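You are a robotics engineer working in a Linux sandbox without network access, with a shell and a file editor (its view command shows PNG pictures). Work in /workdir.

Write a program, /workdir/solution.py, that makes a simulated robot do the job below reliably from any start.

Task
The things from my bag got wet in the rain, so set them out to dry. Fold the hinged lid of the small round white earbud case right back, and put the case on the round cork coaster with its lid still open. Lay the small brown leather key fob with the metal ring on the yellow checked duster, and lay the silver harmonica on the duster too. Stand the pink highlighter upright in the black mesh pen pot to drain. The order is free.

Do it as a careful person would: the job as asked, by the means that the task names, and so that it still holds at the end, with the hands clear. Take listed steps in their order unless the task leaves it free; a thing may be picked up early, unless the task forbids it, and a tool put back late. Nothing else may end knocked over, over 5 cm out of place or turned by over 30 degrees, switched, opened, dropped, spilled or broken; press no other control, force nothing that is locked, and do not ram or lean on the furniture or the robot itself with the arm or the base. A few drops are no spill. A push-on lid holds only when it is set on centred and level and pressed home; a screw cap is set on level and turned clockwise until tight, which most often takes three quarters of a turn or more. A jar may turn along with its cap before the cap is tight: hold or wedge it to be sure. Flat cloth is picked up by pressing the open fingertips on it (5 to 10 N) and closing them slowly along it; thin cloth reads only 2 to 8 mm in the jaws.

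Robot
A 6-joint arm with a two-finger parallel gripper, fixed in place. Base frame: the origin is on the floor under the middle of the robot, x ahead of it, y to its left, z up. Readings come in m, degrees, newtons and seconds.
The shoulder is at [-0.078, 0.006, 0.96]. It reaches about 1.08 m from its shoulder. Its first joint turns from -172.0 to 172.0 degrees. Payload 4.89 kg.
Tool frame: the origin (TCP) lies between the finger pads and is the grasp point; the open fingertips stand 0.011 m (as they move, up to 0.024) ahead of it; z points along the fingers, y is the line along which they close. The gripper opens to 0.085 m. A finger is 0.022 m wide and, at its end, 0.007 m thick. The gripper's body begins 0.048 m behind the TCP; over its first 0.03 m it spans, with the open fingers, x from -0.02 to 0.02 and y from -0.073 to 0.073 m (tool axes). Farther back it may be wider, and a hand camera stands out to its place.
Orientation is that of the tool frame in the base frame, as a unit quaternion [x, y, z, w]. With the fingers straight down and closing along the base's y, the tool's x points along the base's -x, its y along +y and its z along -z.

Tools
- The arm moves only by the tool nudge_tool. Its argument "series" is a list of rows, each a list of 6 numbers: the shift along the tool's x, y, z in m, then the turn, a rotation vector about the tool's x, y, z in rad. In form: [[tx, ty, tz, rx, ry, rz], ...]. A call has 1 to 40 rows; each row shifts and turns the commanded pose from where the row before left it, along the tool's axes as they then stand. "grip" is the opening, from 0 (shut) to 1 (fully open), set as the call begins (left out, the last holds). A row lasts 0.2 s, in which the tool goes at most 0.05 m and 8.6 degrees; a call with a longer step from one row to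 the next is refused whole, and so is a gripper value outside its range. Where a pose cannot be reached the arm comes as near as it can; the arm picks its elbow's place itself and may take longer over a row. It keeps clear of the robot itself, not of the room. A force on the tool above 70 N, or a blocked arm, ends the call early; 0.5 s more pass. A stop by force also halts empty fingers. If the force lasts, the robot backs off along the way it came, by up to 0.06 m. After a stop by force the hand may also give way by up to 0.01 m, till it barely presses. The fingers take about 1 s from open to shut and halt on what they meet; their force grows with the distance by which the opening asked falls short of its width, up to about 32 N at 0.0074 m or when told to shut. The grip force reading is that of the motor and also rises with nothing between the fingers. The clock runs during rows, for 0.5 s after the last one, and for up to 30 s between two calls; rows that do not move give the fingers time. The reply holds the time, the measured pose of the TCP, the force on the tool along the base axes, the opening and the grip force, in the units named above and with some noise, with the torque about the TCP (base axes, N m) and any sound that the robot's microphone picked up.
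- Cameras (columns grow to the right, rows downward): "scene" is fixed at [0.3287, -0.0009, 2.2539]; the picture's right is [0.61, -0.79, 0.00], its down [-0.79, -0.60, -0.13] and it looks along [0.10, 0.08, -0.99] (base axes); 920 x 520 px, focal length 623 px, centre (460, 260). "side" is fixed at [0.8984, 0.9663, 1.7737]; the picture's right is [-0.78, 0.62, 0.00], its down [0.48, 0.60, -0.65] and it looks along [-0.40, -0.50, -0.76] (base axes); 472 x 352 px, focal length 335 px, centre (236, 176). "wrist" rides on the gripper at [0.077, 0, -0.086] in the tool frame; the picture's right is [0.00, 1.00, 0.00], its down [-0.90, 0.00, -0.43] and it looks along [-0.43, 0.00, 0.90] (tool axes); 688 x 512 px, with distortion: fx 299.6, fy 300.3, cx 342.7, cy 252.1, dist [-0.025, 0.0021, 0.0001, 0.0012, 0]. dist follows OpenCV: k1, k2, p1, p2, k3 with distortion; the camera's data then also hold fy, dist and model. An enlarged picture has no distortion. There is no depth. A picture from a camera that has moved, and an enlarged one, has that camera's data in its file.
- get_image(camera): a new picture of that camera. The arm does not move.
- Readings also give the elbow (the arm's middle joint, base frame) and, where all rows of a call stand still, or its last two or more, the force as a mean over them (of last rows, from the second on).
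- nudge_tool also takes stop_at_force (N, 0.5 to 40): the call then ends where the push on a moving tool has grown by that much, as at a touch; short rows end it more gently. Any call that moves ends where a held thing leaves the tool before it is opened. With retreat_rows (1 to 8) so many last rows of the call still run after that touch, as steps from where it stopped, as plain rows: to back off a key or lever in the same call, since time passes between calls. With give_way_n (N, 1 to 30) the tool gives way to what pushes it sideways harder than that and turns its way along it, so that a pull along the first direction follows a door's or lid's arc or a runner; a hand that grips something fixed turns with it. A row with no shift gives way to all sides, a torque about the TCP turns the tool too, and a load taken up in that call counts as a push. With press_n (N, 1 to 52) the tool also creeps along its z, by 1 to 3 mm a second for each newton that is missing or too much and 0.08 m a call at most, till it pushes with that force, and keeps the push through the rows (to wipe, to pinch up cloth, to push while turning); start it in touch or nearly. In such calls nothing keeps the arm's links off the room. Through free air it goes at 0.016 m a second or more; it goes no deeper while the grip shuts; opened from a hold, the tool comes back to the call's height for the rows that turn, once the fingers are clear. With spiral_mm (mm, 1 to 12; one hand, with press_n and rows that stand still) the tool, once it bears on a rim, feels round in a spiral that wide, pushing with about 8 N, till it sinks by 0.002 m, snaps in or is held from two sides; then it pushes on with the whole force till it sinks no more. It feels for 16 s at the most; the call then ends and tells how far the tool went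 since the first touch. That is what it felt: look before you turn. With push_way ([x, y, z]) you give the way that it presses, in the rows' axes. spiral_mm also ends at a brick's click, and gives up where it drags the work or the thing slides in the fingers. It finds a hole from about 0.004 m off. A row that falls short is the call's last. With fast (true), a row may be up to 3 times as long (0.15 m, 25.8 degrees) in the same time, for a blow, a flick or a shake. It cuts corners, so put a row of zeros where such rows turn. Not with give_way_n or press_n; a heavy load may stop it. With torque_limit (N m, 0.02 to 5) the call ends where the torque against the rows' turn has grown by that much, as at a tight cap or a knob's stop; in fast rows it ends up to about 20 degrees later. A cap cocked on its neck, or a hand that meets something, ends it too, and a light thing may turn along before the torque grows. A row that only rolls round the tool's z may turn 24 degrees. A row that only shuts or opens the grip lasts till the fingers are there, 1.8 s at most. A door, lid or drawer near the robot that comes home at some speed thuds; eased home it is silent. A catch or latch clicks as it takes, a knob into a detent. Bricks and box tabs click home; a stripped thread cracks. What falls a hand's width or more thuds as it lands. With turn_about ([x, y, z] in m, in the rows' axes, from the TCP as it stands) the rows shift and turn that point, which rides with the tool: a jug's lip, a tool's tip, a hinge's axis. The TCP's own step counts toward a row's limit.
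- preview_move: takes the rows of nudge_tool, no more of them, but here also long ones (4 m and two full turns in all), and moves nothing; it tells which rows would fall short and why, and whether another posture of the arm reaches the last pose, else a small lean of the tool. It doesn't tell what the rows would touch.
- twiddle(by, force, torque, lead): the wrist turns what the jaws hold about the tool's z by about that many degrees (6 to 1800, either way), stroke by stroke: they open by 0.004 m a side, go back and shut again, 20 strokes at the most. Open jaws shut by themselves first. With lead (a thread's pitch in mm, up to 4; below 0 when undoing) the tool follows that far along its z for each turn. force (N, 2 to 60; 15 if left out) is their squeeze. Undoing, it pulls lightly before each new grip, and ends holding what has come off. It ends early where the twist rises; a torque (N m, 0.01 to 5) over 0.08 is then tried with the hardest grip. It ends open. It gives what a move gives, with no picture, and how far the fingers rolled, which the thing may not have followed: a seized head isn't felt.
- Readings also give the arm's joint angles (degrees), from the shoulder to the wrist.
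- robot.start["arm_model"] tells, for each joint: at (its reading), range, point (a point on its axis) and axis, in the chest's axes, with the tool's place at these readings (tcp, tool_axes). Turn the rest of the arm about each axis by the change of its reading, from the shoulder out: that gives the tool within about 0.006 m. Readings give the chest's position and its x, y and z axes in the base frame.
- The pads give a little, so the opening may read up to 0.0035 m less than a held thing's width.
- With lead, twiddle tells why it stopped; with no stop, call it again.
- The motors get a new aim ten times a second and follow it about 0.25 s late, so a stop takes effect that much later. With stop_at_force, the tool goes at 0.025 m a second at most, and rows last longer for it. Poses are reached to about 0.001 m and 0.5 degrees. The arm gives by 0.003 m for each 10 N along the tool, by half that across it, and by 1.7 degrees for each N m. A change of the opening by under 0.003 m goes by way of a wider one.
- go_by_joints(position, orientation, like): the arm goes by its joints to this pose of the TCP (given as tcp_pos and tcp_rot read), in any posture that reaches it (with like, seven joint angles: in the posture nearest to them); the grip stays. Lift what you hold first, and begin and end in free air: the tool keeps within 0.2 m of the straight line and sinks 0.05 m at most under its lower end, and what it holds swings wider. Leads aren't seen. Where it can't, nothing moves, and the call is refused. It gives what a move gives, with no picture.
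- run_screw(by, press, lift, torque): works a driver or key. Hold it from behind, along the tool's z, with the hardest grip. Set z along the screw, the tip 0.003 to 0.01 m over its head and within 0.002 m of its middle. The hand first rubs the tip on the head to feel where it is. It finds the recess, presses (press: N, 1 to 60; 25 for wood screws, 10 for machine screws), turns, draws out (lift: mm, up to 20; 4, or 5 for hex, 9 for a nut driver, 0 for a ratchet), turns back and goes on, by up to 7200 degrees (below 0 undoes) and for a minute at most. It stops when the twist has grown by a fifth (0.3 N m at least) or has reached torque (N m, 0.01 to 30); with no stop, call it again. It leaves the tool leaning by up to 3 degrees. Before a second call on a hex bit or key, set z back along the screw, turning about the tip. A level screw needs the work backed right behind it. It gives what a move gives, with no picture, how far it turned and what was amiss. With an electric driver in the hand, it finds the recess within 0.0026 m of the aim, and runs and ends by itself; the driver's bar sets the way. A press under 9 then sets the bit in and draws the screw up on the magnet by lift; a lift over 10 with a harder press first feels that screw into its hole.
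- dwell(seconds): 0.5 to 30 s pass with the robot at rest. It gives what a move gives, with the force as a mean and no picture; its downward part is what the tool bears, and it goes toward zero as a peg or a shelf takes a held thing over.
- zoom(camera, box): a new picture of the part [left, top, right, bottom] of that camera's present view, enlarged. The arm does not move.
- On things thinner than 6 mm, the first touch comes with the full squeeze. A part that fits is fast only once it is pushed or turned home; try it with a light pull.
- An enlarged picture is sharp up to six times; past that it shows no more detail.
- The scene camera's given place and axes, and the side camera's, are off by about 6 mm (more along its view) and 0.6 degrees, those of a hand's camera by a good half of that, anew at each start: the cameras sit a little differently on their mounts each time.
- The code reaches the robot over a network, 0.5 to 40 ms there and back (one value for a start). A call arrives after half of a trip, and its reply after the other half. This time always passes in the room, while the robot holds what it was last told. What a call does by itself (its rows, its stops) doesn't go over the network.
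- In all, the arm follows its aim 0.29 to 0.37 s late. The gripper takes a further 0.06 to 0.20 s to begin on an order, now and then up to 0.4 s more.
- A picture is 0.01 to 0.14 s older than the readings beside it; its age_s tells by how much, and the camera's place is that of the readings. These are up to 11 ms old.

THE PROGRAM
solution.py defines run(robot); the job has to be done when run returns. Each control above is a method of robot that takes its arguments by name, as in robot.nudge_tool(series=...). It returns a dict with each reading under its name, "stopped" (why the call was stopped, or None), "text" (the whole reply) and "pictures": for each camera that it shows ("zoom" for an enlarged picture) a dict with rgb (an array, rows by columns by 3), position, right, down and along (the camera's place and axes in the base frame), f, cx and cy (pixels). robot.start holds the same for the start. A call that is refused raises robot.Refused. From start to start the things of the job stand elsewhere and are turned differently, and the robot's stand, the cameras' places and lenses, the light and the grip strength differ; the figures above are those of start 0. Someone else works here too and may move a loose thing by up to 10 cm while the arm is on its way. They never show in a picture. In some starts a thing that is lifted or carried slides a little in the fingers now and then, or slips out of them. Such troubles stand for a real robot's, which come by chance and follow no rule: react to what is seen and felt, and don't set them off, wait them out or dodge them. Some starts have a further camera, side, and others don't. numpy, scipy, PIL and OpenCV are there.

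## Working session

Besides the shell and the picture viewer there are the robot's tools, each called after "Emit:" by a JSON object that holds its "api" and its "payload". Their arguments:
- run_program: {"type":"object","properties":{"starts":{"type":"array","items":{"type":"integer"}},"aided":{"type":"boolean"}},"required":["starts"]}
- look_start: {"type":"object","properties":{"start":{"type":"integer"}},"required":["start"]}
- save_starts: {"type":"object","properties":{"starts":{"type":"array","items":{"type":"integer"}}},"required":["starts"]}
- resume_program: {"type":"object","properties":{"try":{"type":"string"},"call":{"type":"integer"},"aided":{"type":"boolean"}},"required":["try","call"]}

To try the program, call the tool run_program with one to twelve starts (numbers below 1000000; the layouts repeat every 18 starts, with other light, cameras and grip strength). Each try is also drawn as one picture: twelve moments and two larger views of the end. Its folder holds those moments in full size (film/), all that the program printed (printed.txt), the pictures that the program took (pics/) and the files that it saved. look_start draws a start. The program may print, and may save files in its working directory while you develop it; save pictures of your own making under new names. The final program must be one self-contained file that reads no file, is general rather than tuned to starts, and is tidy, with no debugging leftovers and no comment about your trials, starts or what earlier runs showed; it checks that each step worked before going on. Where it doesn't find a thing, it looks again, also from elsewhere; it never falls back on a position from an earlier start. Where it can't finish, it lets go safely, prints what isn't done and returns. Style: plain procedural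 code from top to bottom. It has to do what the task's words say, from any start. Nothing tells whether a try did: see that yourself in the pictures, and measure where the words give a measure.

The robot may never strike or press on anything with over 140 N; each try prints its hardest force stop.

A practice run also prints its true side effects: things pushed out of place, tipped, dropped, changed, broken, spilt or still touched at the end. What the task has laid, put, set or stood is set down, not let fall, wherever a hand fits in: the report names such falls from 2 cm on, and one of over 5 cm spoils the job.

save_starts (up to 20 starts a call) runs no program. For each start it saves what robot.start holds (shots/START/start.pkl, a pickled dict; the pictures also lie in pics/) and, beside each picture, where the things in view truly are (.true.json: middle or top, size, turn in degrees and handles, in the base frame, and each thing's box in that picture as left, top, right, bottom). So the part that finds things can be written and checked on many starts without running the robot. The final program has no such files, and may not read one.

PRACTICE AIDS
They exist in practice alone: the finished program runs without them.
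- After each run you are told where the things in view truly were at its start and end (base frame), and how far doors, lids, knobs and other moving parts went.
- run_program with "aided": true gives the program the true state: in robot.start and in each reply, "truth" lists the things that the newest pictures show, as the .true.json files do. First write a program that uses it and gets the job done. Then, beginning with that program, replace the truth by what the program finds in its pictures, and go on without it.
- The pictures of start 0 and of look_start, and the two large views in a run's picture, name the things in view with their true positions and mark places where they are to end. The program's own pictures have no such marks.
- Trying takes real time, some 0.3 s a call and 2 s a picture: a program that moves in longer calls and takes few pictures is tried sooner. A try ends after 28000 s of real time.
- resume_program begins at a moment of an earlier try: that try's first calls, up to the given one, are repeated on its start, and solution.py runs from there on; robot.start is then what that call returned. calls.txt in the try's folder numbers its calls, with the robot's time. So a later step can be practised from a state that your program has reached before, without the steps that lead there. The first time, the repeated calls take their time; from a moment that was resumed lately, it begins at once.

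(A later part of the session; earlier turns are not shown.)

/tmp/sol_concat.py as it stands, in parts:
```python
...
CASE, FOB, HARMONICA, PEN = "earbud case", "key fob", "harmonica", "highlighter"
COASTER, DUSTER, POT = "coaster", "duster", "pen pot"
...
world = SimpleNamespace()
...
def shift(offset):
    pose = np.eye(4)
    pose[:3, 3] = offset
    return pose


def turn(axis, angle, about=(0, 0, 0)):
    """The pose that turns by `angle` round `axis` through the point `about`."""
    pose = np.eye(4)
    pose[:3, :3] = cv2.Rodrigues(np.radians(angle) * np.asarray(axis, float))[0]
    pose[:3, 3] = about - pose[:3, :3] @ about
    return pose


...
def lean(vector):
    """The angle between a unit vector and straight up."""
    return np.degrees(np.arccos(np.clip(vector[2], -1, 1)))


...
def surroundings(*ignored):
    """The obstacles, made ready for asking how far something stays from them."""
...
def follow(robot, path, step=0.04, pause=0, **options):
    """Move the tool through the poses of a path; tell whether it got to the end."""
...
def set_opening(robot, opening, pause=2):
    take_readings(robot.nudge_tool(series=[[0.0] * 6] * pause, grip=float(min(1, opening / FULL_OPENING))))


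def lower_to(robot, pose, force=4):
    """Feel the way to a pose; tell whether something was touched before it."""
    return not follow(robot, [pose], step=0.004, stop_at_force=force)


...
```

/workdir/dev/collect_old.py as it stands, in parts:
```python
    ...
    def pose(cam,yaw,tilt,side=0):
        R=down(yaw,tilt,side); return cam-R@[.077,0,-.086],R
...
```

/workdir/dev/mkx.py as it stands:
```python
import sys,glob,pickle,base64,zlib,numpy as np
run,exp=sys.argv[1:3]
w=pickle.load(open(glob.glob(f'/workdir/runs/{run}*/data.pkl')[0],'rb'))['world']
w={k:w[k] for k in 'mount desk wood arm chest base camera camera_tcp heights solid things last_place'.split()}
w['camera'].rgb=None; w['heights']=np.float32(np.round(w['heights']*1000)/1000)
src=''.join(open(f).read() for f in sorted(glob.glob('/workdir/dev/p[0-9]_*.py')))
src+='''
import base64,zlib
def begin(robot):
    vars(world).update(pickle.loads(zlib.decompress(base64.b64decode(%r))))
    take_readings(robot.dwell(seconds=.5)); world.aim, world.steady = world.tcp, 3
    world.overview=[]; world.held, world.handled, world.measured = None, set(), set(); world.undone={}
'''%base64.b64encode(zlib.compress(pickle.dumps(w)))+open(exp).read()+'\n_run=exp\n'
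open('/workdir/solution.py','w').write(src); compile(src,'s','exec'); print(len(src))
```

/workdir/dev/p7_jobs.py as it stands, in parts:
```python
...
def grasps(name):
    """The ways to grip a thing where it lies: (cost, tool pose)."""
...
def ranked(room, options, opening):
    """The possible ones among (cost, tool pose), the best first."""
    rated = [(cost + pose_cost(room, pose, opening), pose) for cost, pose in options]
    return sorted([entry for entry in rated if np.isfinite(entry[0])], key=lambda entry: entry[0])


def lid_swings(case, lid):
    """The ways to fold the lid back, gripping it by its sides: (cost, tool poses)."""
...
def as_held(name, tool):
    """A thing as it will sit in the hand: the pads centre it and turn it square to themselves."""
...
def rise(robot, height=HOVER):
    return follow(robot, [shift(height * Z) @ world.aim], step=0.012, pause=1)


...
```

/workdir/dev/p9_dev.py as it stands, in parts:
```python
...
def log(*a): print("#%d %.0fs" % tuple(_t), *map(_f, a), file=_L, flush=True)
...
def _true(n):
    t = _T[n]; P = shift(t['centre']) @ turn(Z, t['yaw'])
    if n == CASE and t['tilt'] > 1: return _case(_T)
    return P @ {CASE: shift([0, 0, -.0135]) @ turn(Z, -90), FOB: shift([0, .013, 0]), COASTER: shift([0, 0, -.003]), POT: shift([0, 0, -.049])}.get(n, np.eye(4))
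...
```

```bash
cd /workdir/runs; grep -E " [AB] " $(ls -d 0* | tail -1)/log.txt | cut -d' ' -f3- | sed -E 's/\[0\.3[0-9]*, [^]]*\]//; s/up \[0.0,0.0,1.0\]//' | paste - - | cut -c1-150
```

```text
A held 0 0.5  1  lid 105 0.0379	A free  57 up [0.82,0.17,0.54] lid 105 0.0559
  B held True -0.0  1  lid 105 0.0348	  B free  1  lid 105 0.0562
A held 0 1.5  1  lid 105 0.0381	A free  57 up [0.82,-0.16,0.55] lid 105 0.056
  B held True 0.1  1  lid 105 0.0366	  B free  0  lid 105 0.0558
A held 0 3  2 up [-0.04,0.0,1.0] lid 105 0.038	A free  58 up [0.83,0.17,0.53] lid 104.3 0.0555
  B held True 0.2  1  lid 104.3 0.0369	  B free  51 up [0.76,0.15,0.63] lid 104.3 0.0561
  B held True 0.2  0  lid 104.5 0.037	  B free  0  lid 104.5 0.0556
A held -3 0  3 up [-0.05,0.01,1.0] lid 101.5 0.038	A free  51 up [0.76,-0.15,0.63] lid 101.6 0.0569
  B held True -0.3  1  lid 101.7 0.0366	  B free  0  lid 101.8 0.0566
A held -3 1.5  6 up [-0.11,-0.02,0.99] lid 102.9 0.0378	A free  58 up [0.83,0.17,0.53] lid 103.3 0.056
  B held True 0.2  1  lid 103.1 0.0365	  B free  1  lid 103.1 0.0565
A held -6 0  4 up [-0.07,0.01,1.0] lid 104.7 0.0379	A free  50 up [0.75,0.15,0.65] lid 104.8 0.0559
  B held True 0.2  1  lid 105 0.0372	  B free  50 up [0.76,0.08,0.64] lid 105 0.056
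  B held True 0.3  1  lid 105 0.0371	  B free  50 up [0.75,0.15,0.64] lid 105 0.056
  B held True 0.1  1  lid 105 0.036	  B free  0  lid 105 0.0558
A held -10 0  7 up [-0.12,0.0,0.99] lid 102.8 0.0382	A free  58 up [0.85,0.08,0.53] lid 104.2 0.0558
  B held True 0.5  0  lid 104.2 0.0377	  B free  0  lid 104.2 0.0566
A held 2 0  5 up [0.09,0.0,1.0] lid 102.8 0.0379	A free  51 up [0.77,0.07,0.63] lid 103.9 0.0556
  B held True 0.1  0  lid 104.1 0.0378	  B free  0  lid 104.2 0.0564
A held 2 1.5  3 up [0.05,-0.01,1.0] lid 105 0.0381	A free  57 up [0.82,0.17,0.55] lid 105 0.0562
  B held True 0.3  1  lid 105 0.0367	  B free  0  lid 105 0.0568
A held 4 0  5 up [0.09,0.0,1.0] lid 105 0.0379	A free  50 up [0.75,0.15,0.64] lid 105 0.0569
  B held True 0.4  1  lid 105 0.0369	  B free  0  lid 105 0.0569
A held -6 1.5  6 up [-0.1,0.0,0.99] lid 105 0.0379	A free  58 up [0.83,-0.17,0.53] lid 104.8 0.0559
  B held True -1.1  59 up [0.56,0.66,0.51] lid 105 0.0001	  B free  52 up [0.77,-0.16,0.62] lid 97.9 0.0565
  B held True -0.2  0  lid 97.9 0.0368	  B free  0  lid 98 0.056
A held -15 0  15 up [-0.26,0.0,0.97] lid 105 0.0377	A free  50 up [0.77,0.0,0.64] lid 105 0.0558
  B held True 0.7  1  lid 105 0.0377	  B free  0  lid 105 0.0561
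A held -1.5 1  1  lid 105 0.038	A free  57 up [0.84,-0.06,0.54] lid 105 0.056
  B held True 0.7  1  lid 105 0.0376	  B free  51 up [0.76,-0.15,0.63] lid 105 0.0565
  B held True 0.2  1  lid 105 0.0367	  B free  49 up [0.74,-0.15,0.66] lid 105 0.0569
  B held True 0.2  1  lid 104.9 0.037	  B free  63 up [0.73,-0.51,0.46] lid 104.7 0.0565
```

```bash
cd /workdir/dev; grep -c "left the tool" ../runs/01[01]*/log.txt; cat > x4.py <<'EOF'
def exp(robot):
    begin(robot); room=surroundings(CASE,COASTER) ; home=shift([.351,.460,.756])@turn(Z,-90); rng=np.random.default_rng(2)
    def tr(tag):
        r=robot.dwell(seconds=.5)
        robot.get_image(camera="wrist"); t=_T[CASE]; P=_true(CASE); log(tag,'t',t['tilt'],'l',_T[CASE+' lid']['now'],'w',world.width,r['finger_force'],'f',r['wrist_force'][2])
        world.things[CASE]=SimpleNamespace(pose=P,lid=_T[CASE+' lid']['now']); return world.things[CASE]
    def go(T): follow(robot,[shift(.05*Z)@T,T],step=.025,pause=1,grip=.056/.085)
    c=tr('now'); c.pose[2,3]=.756; poses=lid_swings(c.pose,c.lid)[0][1]
    go(poses[0]); set_opening(robot,.042,1); set_opening(robot,.033,3); follow(robot,[shift(.003*Z-.02*k/20*Y)@p for k,p in enumerate(poses)],pause=1); set_opening(robot,.056,5)
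    c=tr('now')
    for k in range(30):
        var=k%3
        if lean(c.pose[:3,2])>20:
            rise(robot,.05)
            o=[g for g in ranked(room,grasps(CASE),.054) if g[1][:3,1]@c.pose[:3,1]<0]
            go(o[0][1]); set_opening(robot,.044,1)
        set_opening(robot,0,3); hd=as_held(CASE,world.tcp)
        e=rng.uniform(-3,3,2)*(.6,1)
        T=home@turn(X,e[0])@turn(Y,e[1])@np.linalg.inv(hd.pose); follow(robot,[shift(.015*Z)@world.aim,shift(.015*Z)@T,shift(.004*Z)@T]); t=lower_to(robot,shift(-.008*Z)@T,3); tr('V%d %.0f %.0f'%(var,*e))
        w=world.width; T=world.aim
        if var<2:
            set_opening(robot,w-.0005,3); follow(robot,[shift(-.004*Z)@world.aim],step=.001,stop_at_force=10); tr('P')
            if var==1: follow(robot,[shift(.0012*Z)@world.aim],step=.0005)
        else:
            follow(robot,[shift(-.006*Z)@world.aim],step=.001,stop_at_force=12); tr('P'); follow(robot,[shift(.0035*Z)@world.aim],step=.001)
        tr('R'); set_opening(robot,w+.005,4); set_opening(robot,.054,4); c=tr('F'); follow(robot,[T])
EOF
python3 mkx.py 007_start40 x4.py
```

```text
../runs/010_start40/log.txt:1
../runs/011_start40/log.txt:1
170646
```

Emit:
{"api": "resume_program", "payload": {"try": "007_start40", "call": 333, "aided": true}}

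```text
start 40: the program ran to its end; ended at 1122 s after 566 calls; force stops 0; side effects: none; picture: runs/012_start40/film.png
truly, at the start (base frame, m): earbud case lid middle [0.148, 0.791, 0.796], turned to 29.7 degrees (shut 0.0, open 105.0); earbud case middle [0.154, 0.789, 0.767], turned 74.0 degrees; coaster middle [0.351, 0.476, 0.753], turned 159.0 degrees; key fob middle [0.315, 0.77, 0.756], turned -139.0 degrees; duster middle [0.449, 0.275, 0.751], its own corners [[0.338, 0.155, 0.751], [0.553, 0.16, 0.753], [0.551, 0.379, 0.753], [0.336, 0.375, 0.752]], 100% lying open; harmonica middle [0.56, 0.631, 0.76], turned 10.0 degrees; highlighter middle [0.441, 0.635, 0.758], turned -101.0 degrees; pen pot middle [0.68, 0.583, 0.799], turned 65.0 degrees
truly, at the end (base frame, m): earbud case lid middle [0.355, 0.512, 0.769], turned to 104.5 degrees (shut 0.0, open 105.0); earbud case middle [0.35, 0.47, 0.772], turned -6.0 degrees; coaster middle [0.354, 0.48, 0.753], turned 160.0 degrees; key fob middle [0.45, 0.246, 0.754], turned 180.0 degrees; duster middle [0.449, 0.275, 0.751], its own corners [[0.338, 0.155, 0.751], [0.553, 0.16, 0.753], [0.551, 0.379, 0.753], [0.336, 0.375, 0.752]], 100% lying open; harmonica middle [0.447, 0.315, 0.761], turned 0.0 degrees; highlighter middle [0.678, 0.584, 0.815], turned -39.0 degrees; pen pot middle [0.679, 0.583, 0.799], turned 65.0 degrees; aa battery middle [0.602, 0.2, 0.757], turned 70.0 degrees; mixer middle [0.72, 0.36, 0.772], turned -90.0 degrees; aa battery middle [0.633, 0.188, 0.757], turned 95.0 degrees; memory stick middle [0.674, 0.675, 0.754], turned 20.0 degrees; computer mouse middle [0.4, 0.89, 0.772], turned 8.0 degrees
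truly, parts that move: earbud case lid turns from 0 (shut) to 105 (open) degrees: 29.7 at the start, 28.8 to 105 on the way, 104.5 at the end; microphone fader slides from 0 (shut) to 60 (open) mm: 0 at the start, 0 to 0 on the way, 0 at the end; keyboard fader slides from 0 (shut) to 60 (open) mm: 0 at the start, 0 to 0 on the way, 0 at the end; computer fader slides from 0 (shut) to 60 (open) mm: 0 at the start, 0 to 0 on the way, 0 at the end; main fader slides from 0 (shut) to 60 (open) mm: 0 at the start, 0 to 0 on the way, 0 at the end; microphone gain knob turns from -135 (shut) to 135 (open) degrees: -135 at the start, -135 to -135 on the way, -135 at the end; keyboard gain knob turns from -135 (shut) to 135 (open) degrees: -135 at the start, -135 to -135 on the way, -135 at the end; computer gain knob turns from -135 (shut) to 135 (open) degrees: -135 at the start, -135 to -135 on the way, -135 at the end
```

```bash
cd /workdir/runs; grep -E "s (V.|P|R|F) " $(ls -d 0* | tail -1)/log.txt | cut -d' ' -f3- | paste - - - - | sed -E 's/ l [0-9.]+ w/ w/; s/ l [0-9.]+ w/ w/; s/ l [0-9.]+ w [0-9.]+ [0-9.]+//; s/ w [0-9. ]+ f [-0-9.]+$//' | sort -s -k1,1
```

```text
V0 -1 -1 t 1 w 0.0364 25.2 f 0	P t 1 w 0.036 0.1 f -0.5	R t 1 f 0	F t 0 l 105
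V0 -1 -3 t 4 w 0.0348 25.8 f 0.2	P t 49 w 0.0345 0.1 f 0.6	R t 49 f 0.7	F t 49 l 105
V0 -0 1 t 1 w 0.0364 24.1 f 0.4	P t 0 w 0.0358 0 f 0.4	R t 0 f 0.4	F t 0 l 105
V0 -0 -2 t 2 w 0.0369 26.2 f 0	P t 0 w 0.036 0.1 f -0.2	R t 0 f -0.4	F t 0 l 105
V0 -1 3 t 2 w 0.0367 25.8 f -0.4	P t 49 w 0.0367 0 f -0.1	R t 49 f 0.2	F t 49 l 104.9
V0 -1 2 t 2 w 0.0348 25.6 f 0.7	P t 53 w 0.034 0.2 f -0.1	R t 53 f -0.1	F t 53 l 105
V0 0 1 t 0 w 0.0367 26.2 f 0.5	P t 49 w 0.0366 0 f 0.5	R t 49 f -0.6	F t 49 l 104.9
V0 1 -0 t 0 w 0.0348 26.3 f -0.5	P t 0 w 0.0348 1.5 f 1.5	R t 0 f 1.7	F t 0 l 105
V0 -1 -3 t 3 w 0.037 25.9 f -0.3	P t 49 w 0.0363 0 f 0.2	R t 49 f 0.6	F t 49 l 105
V0 -0 3 t 2 w 0.0368 24.7 f 0.6	P t 49 w 0.0368 0 f 0	R t 49 f 0	F t 49 l 103.6
V1 1 -2 t 3 w 0.0349 25.7 f -0.8	P t 49 w 0.0349 0 f 1.1	R t 49 f 0.1	F t 49 l 105
V1 -1 1 t 1 w 0.0366 25.2 f 0	P t 49 w 0.0363 0.2 f 0.4	R t 49 f -0.1	F t 49 l 105
V1 -0 1 t 0 w 0.0347 25.9 f 0.2	P t 0 w 0.0347 1.7 f 1.3	R t 0 f -0.3	F t 49 l 105
V1 -1 0 t 1 w 0.0369 25.4 f 0.3	P t 49 w 0.0365 0 f -0.1	R t 49 f -0.4	F t 49 l 104.8
V1 -0 1 t 1 w 0.0369 26 f 0.7	P t 49 w 0.0362 0 f -0.1	R t 49 f -0.8	F t 49 l 104.9
V1 1 2 t 3 w 0.035 26.4 f 0.5	P t 49 w 0.0349 0 f -0.7	R t 49 f 0.5	F t 49 l 105
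V1 1 -0 t 3 w 0.0364 26 f 0.6	P t 49 w 0.0356 0 f 0.3	R t 49 f -0.1	F t 49 l 104.8
V1 1 -1 t 1 w 0.0349 26.2 f -0.2	P t 1 w 0.0349 0.5 f 1.6	R t 1 f 0	F t 49 l 105
V1 1 -0 t 1 w 0.0369 25.7 f 0.7	P t 0 w 0.0369 0.1 f 0.2	R t 49 f 0.6	F t 49 l 105
V1 0 2 t 1 w 0.0368 25.1 f 1	P t 49 w 0.0359 0.1 f 0.2	R t 49 f -0.4	F t 49 l 103.6
V2 0 1 t 0 w 0.0348 25.7 f -0.1	P t 0 w 0.0348 25.7 f 7.2	R t 0 f 0.4	F t 1 l 105
V2 0 -2 t 2 w 0.0371 25.1 f 0.7	P t 1 w 0.0371 25.9 f 10.5	R t 0 f 4.5	F t 0 l 105
V2 2 1 t 2 w 0.0366 26.3 f 0.4	P t 1 w 0.0365 25.8 f 0.9	R t 1 f 0.5	F t 53 l 105
V2 1 2 t 2 w 0.0368 25.9 f -0.6	P t 1 w 0.0368 25.4 f 1.5	R t 1 f -0.5	F t 49 l 105
V2 -1 -2 t 3 w 0.0367 25.8 f 0	P t 1 w 0.0367 25.1 f 0.4	R t 1 f 0.7	F t 53 l 105
V2 1 -1 t 1 w 0.0368 25.7 f 0.3	P t 0 w 0.0368 25.9 f 0.8	R t 0 f -0.6	F t 49 l 105
V2 1 1 t 1 w 0.0364 24 f 0.5	P t 0 w 0.036 21.5 f 9.6	R t 0 f 2.5	F t 0 l 105
V2 0 -2 t 2 w 0.0372 26 f -0.3	P t 0 w 0.0372 26.2 f 10.5	R t 0 f 4.6	F t 0 l 105
V2 1 2 t 3 w 0.0346 25 f 0.4	P t 3 w 0.0346 25.7 f 0.8	R t 3 f -0.8	F t 53 l 104.9
V2 -0 -2 t 2 w 0.0369 25.9 f 0.2	P t 2 w 0.0369 26.2 f 1.6	R t 2 f -0.2	F t 49 l 104.5
```

```bash
cd /workdir/dev && wc -l p*.py && cat build.sh && cat p0_head.py p1_shapes.py p2_pics.py
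```

```text
   78 p0_head.py
  146 p1_shapes.py
  106 p2_pics.py
  109 p3_fit.py
  189 p4_map.py
  162 p5_move.py
  227 p6_look.py
  370 p7_jobs.py
   66 p9_dev.py
   35 prof.py
 1488 total
#!/bin/bash
# build.sh [final]
cd /workdir/dev
if [ "$1" = final ]; then cat p[0-8]_*.py | grep -v '#DEV$' > ../solution.py; else cat p[0-9]_*.py > ../solution.py; fi
python3 -m py_compile ../solution.py; rm -rf ../__pycache__; wc -l ../solution.py
"""Set the wet things out to dry.

The hand camera surveys the desk, calibrates itself and builds a height map.
Each thing is found by its colour and outline and measured by fitting an edge
model to enlarged pictures.  Grasps, paths and set-downs are chosen for reach
and clearance.  Every step is checked, and repeated where it did not work.

Lengths are in metres and angles in degrees; a pose is a 4 x 4 matrix.
"""
import functools
import itertools
from types import SimpleNamespace

import cv2
import numpy as np
from scipy import fft, ndimage
from scipy.optimize import least_squares
from scipy.spatial import ConvexHull, cKDTree
from scipy.spatial.transform import Rotation

CASE, FOB, HARMONICA, PEN = "earbud case", "key fob", "harmonica", "highlighter"
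COASTER, DUSTER, POT = "coaster", "duster", "pen pot"
X, Y, Z = np.eye(3)

world = SimpleNamespace()


# ---------------------------------------------------------------- geometry

def shift(offset):
    pose = np.eye(4)
    pose[:3, 3] = offset
    return pose


def turn(axis, angle, about=(0, 0, 0)):
    """The pose that turns by `angle` round `axis` through the point `about`."""
    pose = np.eye(4)
    pose[:3, :3] = cv2.Rodrigues(np.radians(angle) * np.asarray(axis, float))[0]
    pose[:3, 3] = about - pose[:3, :3] @ about
    return pose


def moved(pose, points):
    return points @ pose[:3, :3].T + pose[:3, 3]


def placed_at(pose, point):
    return shift(point - pose[:3, 3]) @ pose


def unit(vectors):
    return vectors / (np.linalg.norm(vectors, axis=-1, keepdims=True) + 1e-12)


def heading(vector):
    return np.degrees(np.arctan2(vector[1], vector[0]))


def lean(vector):
    """The angle between a unit vector and straight up."""
    return np.degrees(np.arccos(np.clip(vector[2], -1, 1)))


def wrapped(angle):
    return (angle + 180) % 360 - 180


def twist(a, b):
    """The rotation vector (rad) from pose a to pose b, in the axes of a."""
    return Rotation.from_matrix(a[:3, :3].T @ b[:3, :3]).as_rotvec()


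def gap(a, b):
    """The distance and the angle between two poses."""
    return np.linalg.norm(a[:3, 3] - b[:3, 3]), np.degrees(np.linalg.norm(twist(a, b)))


# ---------------------------------------------------------------- the shapes of the things

def ring(radius, z, count=36):
    angles = np.linspace(0, 2 * np.pi, count + 1)
    return np.c_[radius * np.cos(angles), radius * np.sin(angles), np.full(count + 1, z)]


def lathe(*profile):
    return np.vstack([ring(radius, z, 24)[:-1] for radius, z in profile])


def corners(x, y, z):
    return np.array(list(itertools.product((-x, x), (-y, y), (-z, z))))


def spaced(line, step):
    """Evenly spaced points of a polyline, each with its direction."""
    run = np.r_[0, np.cumsum(np.linalg.norm(np.diff(line, axis=0), axis=1))]
    at = np.arange(step / 2, run[-1], step)
    index = np.searchsorted(run, at) - 1
    way = unit(line[index + 1] - line[index])
    return np.c_[line[index] + way * (at - run[index])[:, None], way]


def part(solids, lines, pose=np.eye(4)):
    """A rigid part, given in mm: convex solids, and lines that show on them."""
    solids = [moved(pose, solid / 1000) for solid in solids]
    faces = [np.unique(ConvexHull(solid).equations.round(6), axis=0) for solid in solids]
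    marks = [spaced(moved(pose, np.array(line) / 1000), 0.002) for line in lines]
    return SimpleNamespace(solids=solids, faces=faces, marks=np.vstack(marks + [np.zeros((0, 6))]))


def leather():
    """The fob's tag: a slab with two tight and two wide corners."""
    return np.vstack([lathe((radius, -2.5), (radius, 2.5)) + (x, side * (13.3 - radius), 0)
                      for radius, x in ((7, -15.7), (11.5, 11.2)) for side in (-1, 1)])


# The case has its origin under its foot, x to the front, and the lid as a second part.
HINGE = np.array([-0.019, 0, 0.027])
WAIST = np.array([0, 0, 0.021])
LID_OPEN = 105
SHAPES = {
    CASE: [part([lathe((9, 0), (14, 4.5), (17.3, 10), (19, 16), (19, 27))],
                [ring(19, 27), ring(16, 27)]),
           part([lathe((19, 27), (18.5, 32), (17.3, 35.8)), lathe((15.2, 35.8), (13.7, 40.5)),
                 lathe((10, 40.5), (8.3, 44.4))],
                [ring(19, 27), ring(17.3, 35.8), ring(15.1, 36.3), ring(13.7, 40.5),
                 ring(9.9, 41), ring(8.3, 44.4)])],
    FOB: [part([leather()],
               [ring(1, 3) * (19.1, 10.4, 1), ring(8.3, 0) + (4.8, -27.3, 0),
                ring(10.3, 0) + (4.8, -27.3, 0),
                [(-0.7, -13, 2), (-0.7, -19, 2), (10.3, -19, 2), (10.3, -13, 2)]])],
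    HARMONICA: [part([np.vstack([corners(51, 12.8, 3.5), corners(45, 12.8, 7.5), corners(44, 9, 10.3)])], [])],
    PEN: [part([lathe((7.5, -61), (8, -52), (8.4, 21), (8.4, 57), (6.8, 61))],
               [ring(8.2, -52), ring(8.4, 19), ring(8.4, 21.5)], turn(Y, 90))],
    COASTER: [part([lathe((50, 0), (50, 6))], [])],
    POT: [part([], [ring(40.4, 96.5), ring(37, 96.5), ring(38.5, 4)])],
}


def parts_of(name, lid):
    """The parts of a thing, each with its pose in the thing's own frame."""
    return list(zip(SHAPES[name], (np.eye(4), turn(-Y, lid, HINGE))))


def body_points(name, lid=0):
    return np.vstack([moved(pose, np.vstack(piece.solids + [piece.marks[:, :3]]))
                      for piece, pose in parts_of(name, lid)])


def visible_edges(name, pose, lid, eye):
    """The edge points that an eye sees, their directions and the number of their part."""
    pieces = [(piece, pose @ local) for piece, local in parts_of(name, lid)]
    rows = []
    for number, (piece, place) in enumerate(pieces):
        own_eye = moved(np.linalg.inv(place), eye)
        ahead = unit(-own_eye)
        across = unit(np.cross(ahead, (0.53, 0.84, 0.11)))
        axes = np.c_[across, np.cross(ahead, across), ahead]
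        edges = [piece.marks]
        for solid in piece.solids:
            seen = (solid - own_eye) @ axes
            outline = cv2.convexHull(np.float32(seen[:, :2] / seen[:, 2:]), returnPoints=False).ravel()
            edges.append(spaced(solid[np.r_[outline, outline[0]]], 0.002))
        edges = np.vstack(edges)
        rows.append(np.c_[moved(place, edges[:, :3]), edges[:, 3:] @ place[:3, :3].T,
                          np.full(len(edges), number)])
    rows = np.vstack(rows)
    for piece, place in pieces:
        back = np.linalg.inv(place)
        for faces in piece.faces:
            near = moved(back, rows[:, :3]) @ faces[:, :3].T + faces[:, 3] + 0.0004
            slope = moved(back, eye) @ faces[:, :3].T + faces[:, 3] - near
            crossing = -near / (slope + 1e-12)
            enters = np.where(slope < 0, crossing, 0).max(1)
            leaves = np.where(slope >= 0, crossing, 1).min(1)
            rows = rows[enters >= leaves]
    return rows[:, :3], rows[:, 3:6], rows[:, 6]


# ---------------------------------------------------------------- the shape of the hand

FULL_OPENING = 0.085
CAMERA = np.array([0.077, 0, -0.086])
POINTING_DOWN = turn(X, 180)


def fingertip(opening):
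    """How far the fingertips stand ahead of the TCP; they swing forward as they close."""
    return np.sqrt(0.0575 ** 2 - (opening / 2 - 0.0055) ** 2) - 0.033


def block(front, back):
    """The corners of a block between two sections, each (x from, x to, y from, y to, z)."""
    return np.array([(x, y, face[4]) for face in (front, back) for x in face[:2] for y in face[2:4]])


def finger_blocks(opening):
    tip, half = fingertip(opening), opening / 2
    sections = [(-0.011, 0.011, half, half + 0.0075, tip),
                (-0.011, 0.011, half, half + 0.014, tip - 0.034),
                (-0.02, 0.02, half + 0.001, half + 0.031, tip - 0.05),
                (-0.02, 0.02, 0.008, 0.073, -0.072)]
    finger = [block(front, back) for front, back in zip(sections, sections[1:])]
    return finger + [piece * (1, -1, 1) for piece in finger]


def skin(piece, step):
    """Points on the surface of a block."""
    piece = piece.reshape(2, 2, 2, 3)
    counts = [int(np.abs(np.diff(piece, axis=axis)).max() / step) + 2 for axis in range(3)]
    at = np.array(list(itertools.product(*[np.linspace(0, 1, count) for count in counts])))
    at = at[((at == 0) | (at == 1)).any(1)]
    share = np.stack([1 - at, at], -1)
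    return np.einsum("ni,nj,nk,ijkd->nd", share[:, 0], share[:, 1], share[:, 2], piece)


@functools.cache
def hand_points(opening):
    palm = block((-0.038, 0.038, -0.045, 0.045, -0.068), (-0.043, 0.043, -0.045, 0.045, -0.2))
    camera = block((0.04, 0.103, -0.025, 0.025, -0.073), (0.04, 0.113, -0.025, 0.025, -0.125))
    return np.vstack([skin(piece, 0.008) for piece in finger_blocks(opening)]
                     + [skin(palm, 0.014), skin(camera, 0.012)])


# ---------------------------------------------------------------- pictures

def as_view(picture, fixed=False):
    """A picture with its camera; pixel centres lie on whole numbers."""
    lens = np.array([[picture["f"], 0, picture["cx"] - 0.5],
                     [0, picture.get("fy", picture["f"]), picture["cy"] - 0.5], [0, 0, 1]])
    return SimpleNamespace(
        rgb=np.ascontiguousarray(picture["rgb"], np.uint8), lens=lens, fixed=fixed,
        dist=np.array(picture.get("dist", np.zeros(5)), float), eye=np.array(picture["position"], float),
        axes=np.c_[picture["right"], picture["down"], picture["along"]],
        clear=np.ones(picture["rgb"].shape[:2], np.uint8))


def remount(view, mount):
    """Correct a view for the way the camera really sits on the hand."""
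    view.eye = view.eye + view.axes @ mount[:3]
    view.axes = view.axes @ cv2.Rodrigues(mount[3:])[0]


def pixels(view, points):
    seen = (points - view.eye) @ view.axes
    depth = np.maximum(seen[..., 2], 1e-3)
    x, y = np.clip(seen[..., 0] / depth, -3, 3), np.clip(seen[..., 1] / depth, -3, 3)
    k1, k2, p1, p2, k3 = view.dist
    r2 = x * x + y * y
    gain = 1 + r2 * (k1 + r2 * (k2 + r2 * k3))
    x, y = (x * gain + 2 * p1 * x * y + p2 * (r2 + 2 * x * x),
            y * gain + 2 * p2 * x * y + p1 * (r2 + 2 * y * y))
    return np.float32(np.stack([x, y], -1) * view.lens.diagonal()[:2] + view.lens[:2, 2])


def rays(view, spots):
    """The directions, in the camera's axes, in which pixels look."""
    flat = cv2.undistortPoints(np.float64(spots).reshape(-1, 1, 2), view.lens, view.dist).reshape(-1, 2)
    return unit(np.c_[flat, np.ones(len(flat))])


def sample(view, grid):
    """The colours that a view shows at a grid of points, and where it does show them."""
    spots = pixels(view, grid)
    return (cv2.remap(view.rgb, spots, None, cv2.INTER_LINEAR, borderMode=cv2.BORDER_REPLICATE),
            cv2.remap(view.clear, spots, None, cv2.INTER_NEAREST) > 0)


def level_grid(centre, count, step):
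    run = (np.arange(count) - count // 2) * step
    return centre + run[None, :, None] * X + run[:, None, None] * Y


def edge_field(rgb, blur, soft):
    """Edges as complex numbers: strength from 0 to 1, at twice the gradient's angle."""
    smooth = cv2.GaussianBlur(np.log(np.float32(rgb) + 40), (0, 0), blur)
    slope = (cv2.Sobel(smooth, -1, 1, 0) + 1j * cv2.Sobel(smooth, -1, 0, 1)) / 8
    field = (slope ** 2).mean(2)
    size = np.sqrt(np.abs(field))
    return np.complex64(field / ((size + 1e-6) * np.hypot(cv2.dilate(size, np.ones((3, 3))), soft)))


def blurred(field, sigma):
    return cv2.GaussianBlur(field.real, (0, 0), sigma) + 1j * cv2.GaussianBlur(field.imag, (0, 0), sigma)


def blank_out(view, points):
    """Mark what a convex body hides in a view as not seen."""
    spots = pixels(view, points)
    cv2.fillConvexPoly(view.clear, cv2.convexHull(np.int32(spots)), 0)


def shades(rgb):
    """The logarithms of red over green, of green over blue, and of green."""
    red, green, blue = np.moveaxis(np.log(np.float32(rgb) + 8), -1, 0)
    return np.stack([red - green, green - blue, green], -1)


def wood_shade(views):
    """The shade of the bare desk, against which all colours are judged."""
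    rgb = np.vstack([view.rgb[::4, ::4].reshape(-1, 3) for view in views])
    light = rgb[(rgb[:, 1] >= np.percentile(rgb[:, 1], 75)) & (rgb[:, 0] < 252)]
    return np.median(shades(light if len(light) else rgb), 0)


def looks(level, top, tint, spread, lightness):
    return SimpleNamespace(level=level, top=top, tint=tint, spread=spread, lightness=lightness)


# The height at which a thing's outline lies, its full height, and its shades less those of the desk.
LOOKS = {
    CASE: looks(0.04, 0.066, (-0.09, -0.18), (0.09, 0.09), (-0.7, 2)),
    FOB: looks(0.005, 0.008, (0.05, -0.04), (0.08, 0.1), (-1.6, -0.2)),
    HARMONICA: looks(0.012, 0.028, (-0.04, -0.08), (0.13, 0.17), (-2, 2)),
    PEN: looks(0.008, 0.017, (0.26, -0.25), (0.14, 0.11), (-1.2, 2)),
    COASTER: looks(0.006, 0.006, (0.16, 0.22), (0.1, 0.13), (-1, 2)),
    POT: looks(0.096, 0.099, (-0.04, -0.1), (0.1, 0.15), (-3, -0.2)),
    DUSTER: looks(0.002, 0.004, (0.14, 0.66), (0.2, 0.28), (-1, 2)),
}


def likeness(name, rgb, wood):
    """How well each pixel has a thing's colour, and not that of the bare desk, from 0 to 1."""
    look, shade = LOOKS[name], shades(rgb) - np.float32(wood)
    off = (shade[..., :2] - np.float32(look.tint)) ** 2 @ np.float32(look.spread) ** -2
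    off_desk = shade ** 2 @ np.float32([0.06, 0.1, 0.3]) ** -2
    lit = (look.lightness[0] < shade[..., 2]) & (shade[..., 2] < look.lightness[1])
    return lit / (1 + off ** 2) * (1 - 1 / (1 + off_desk ** 2))
```

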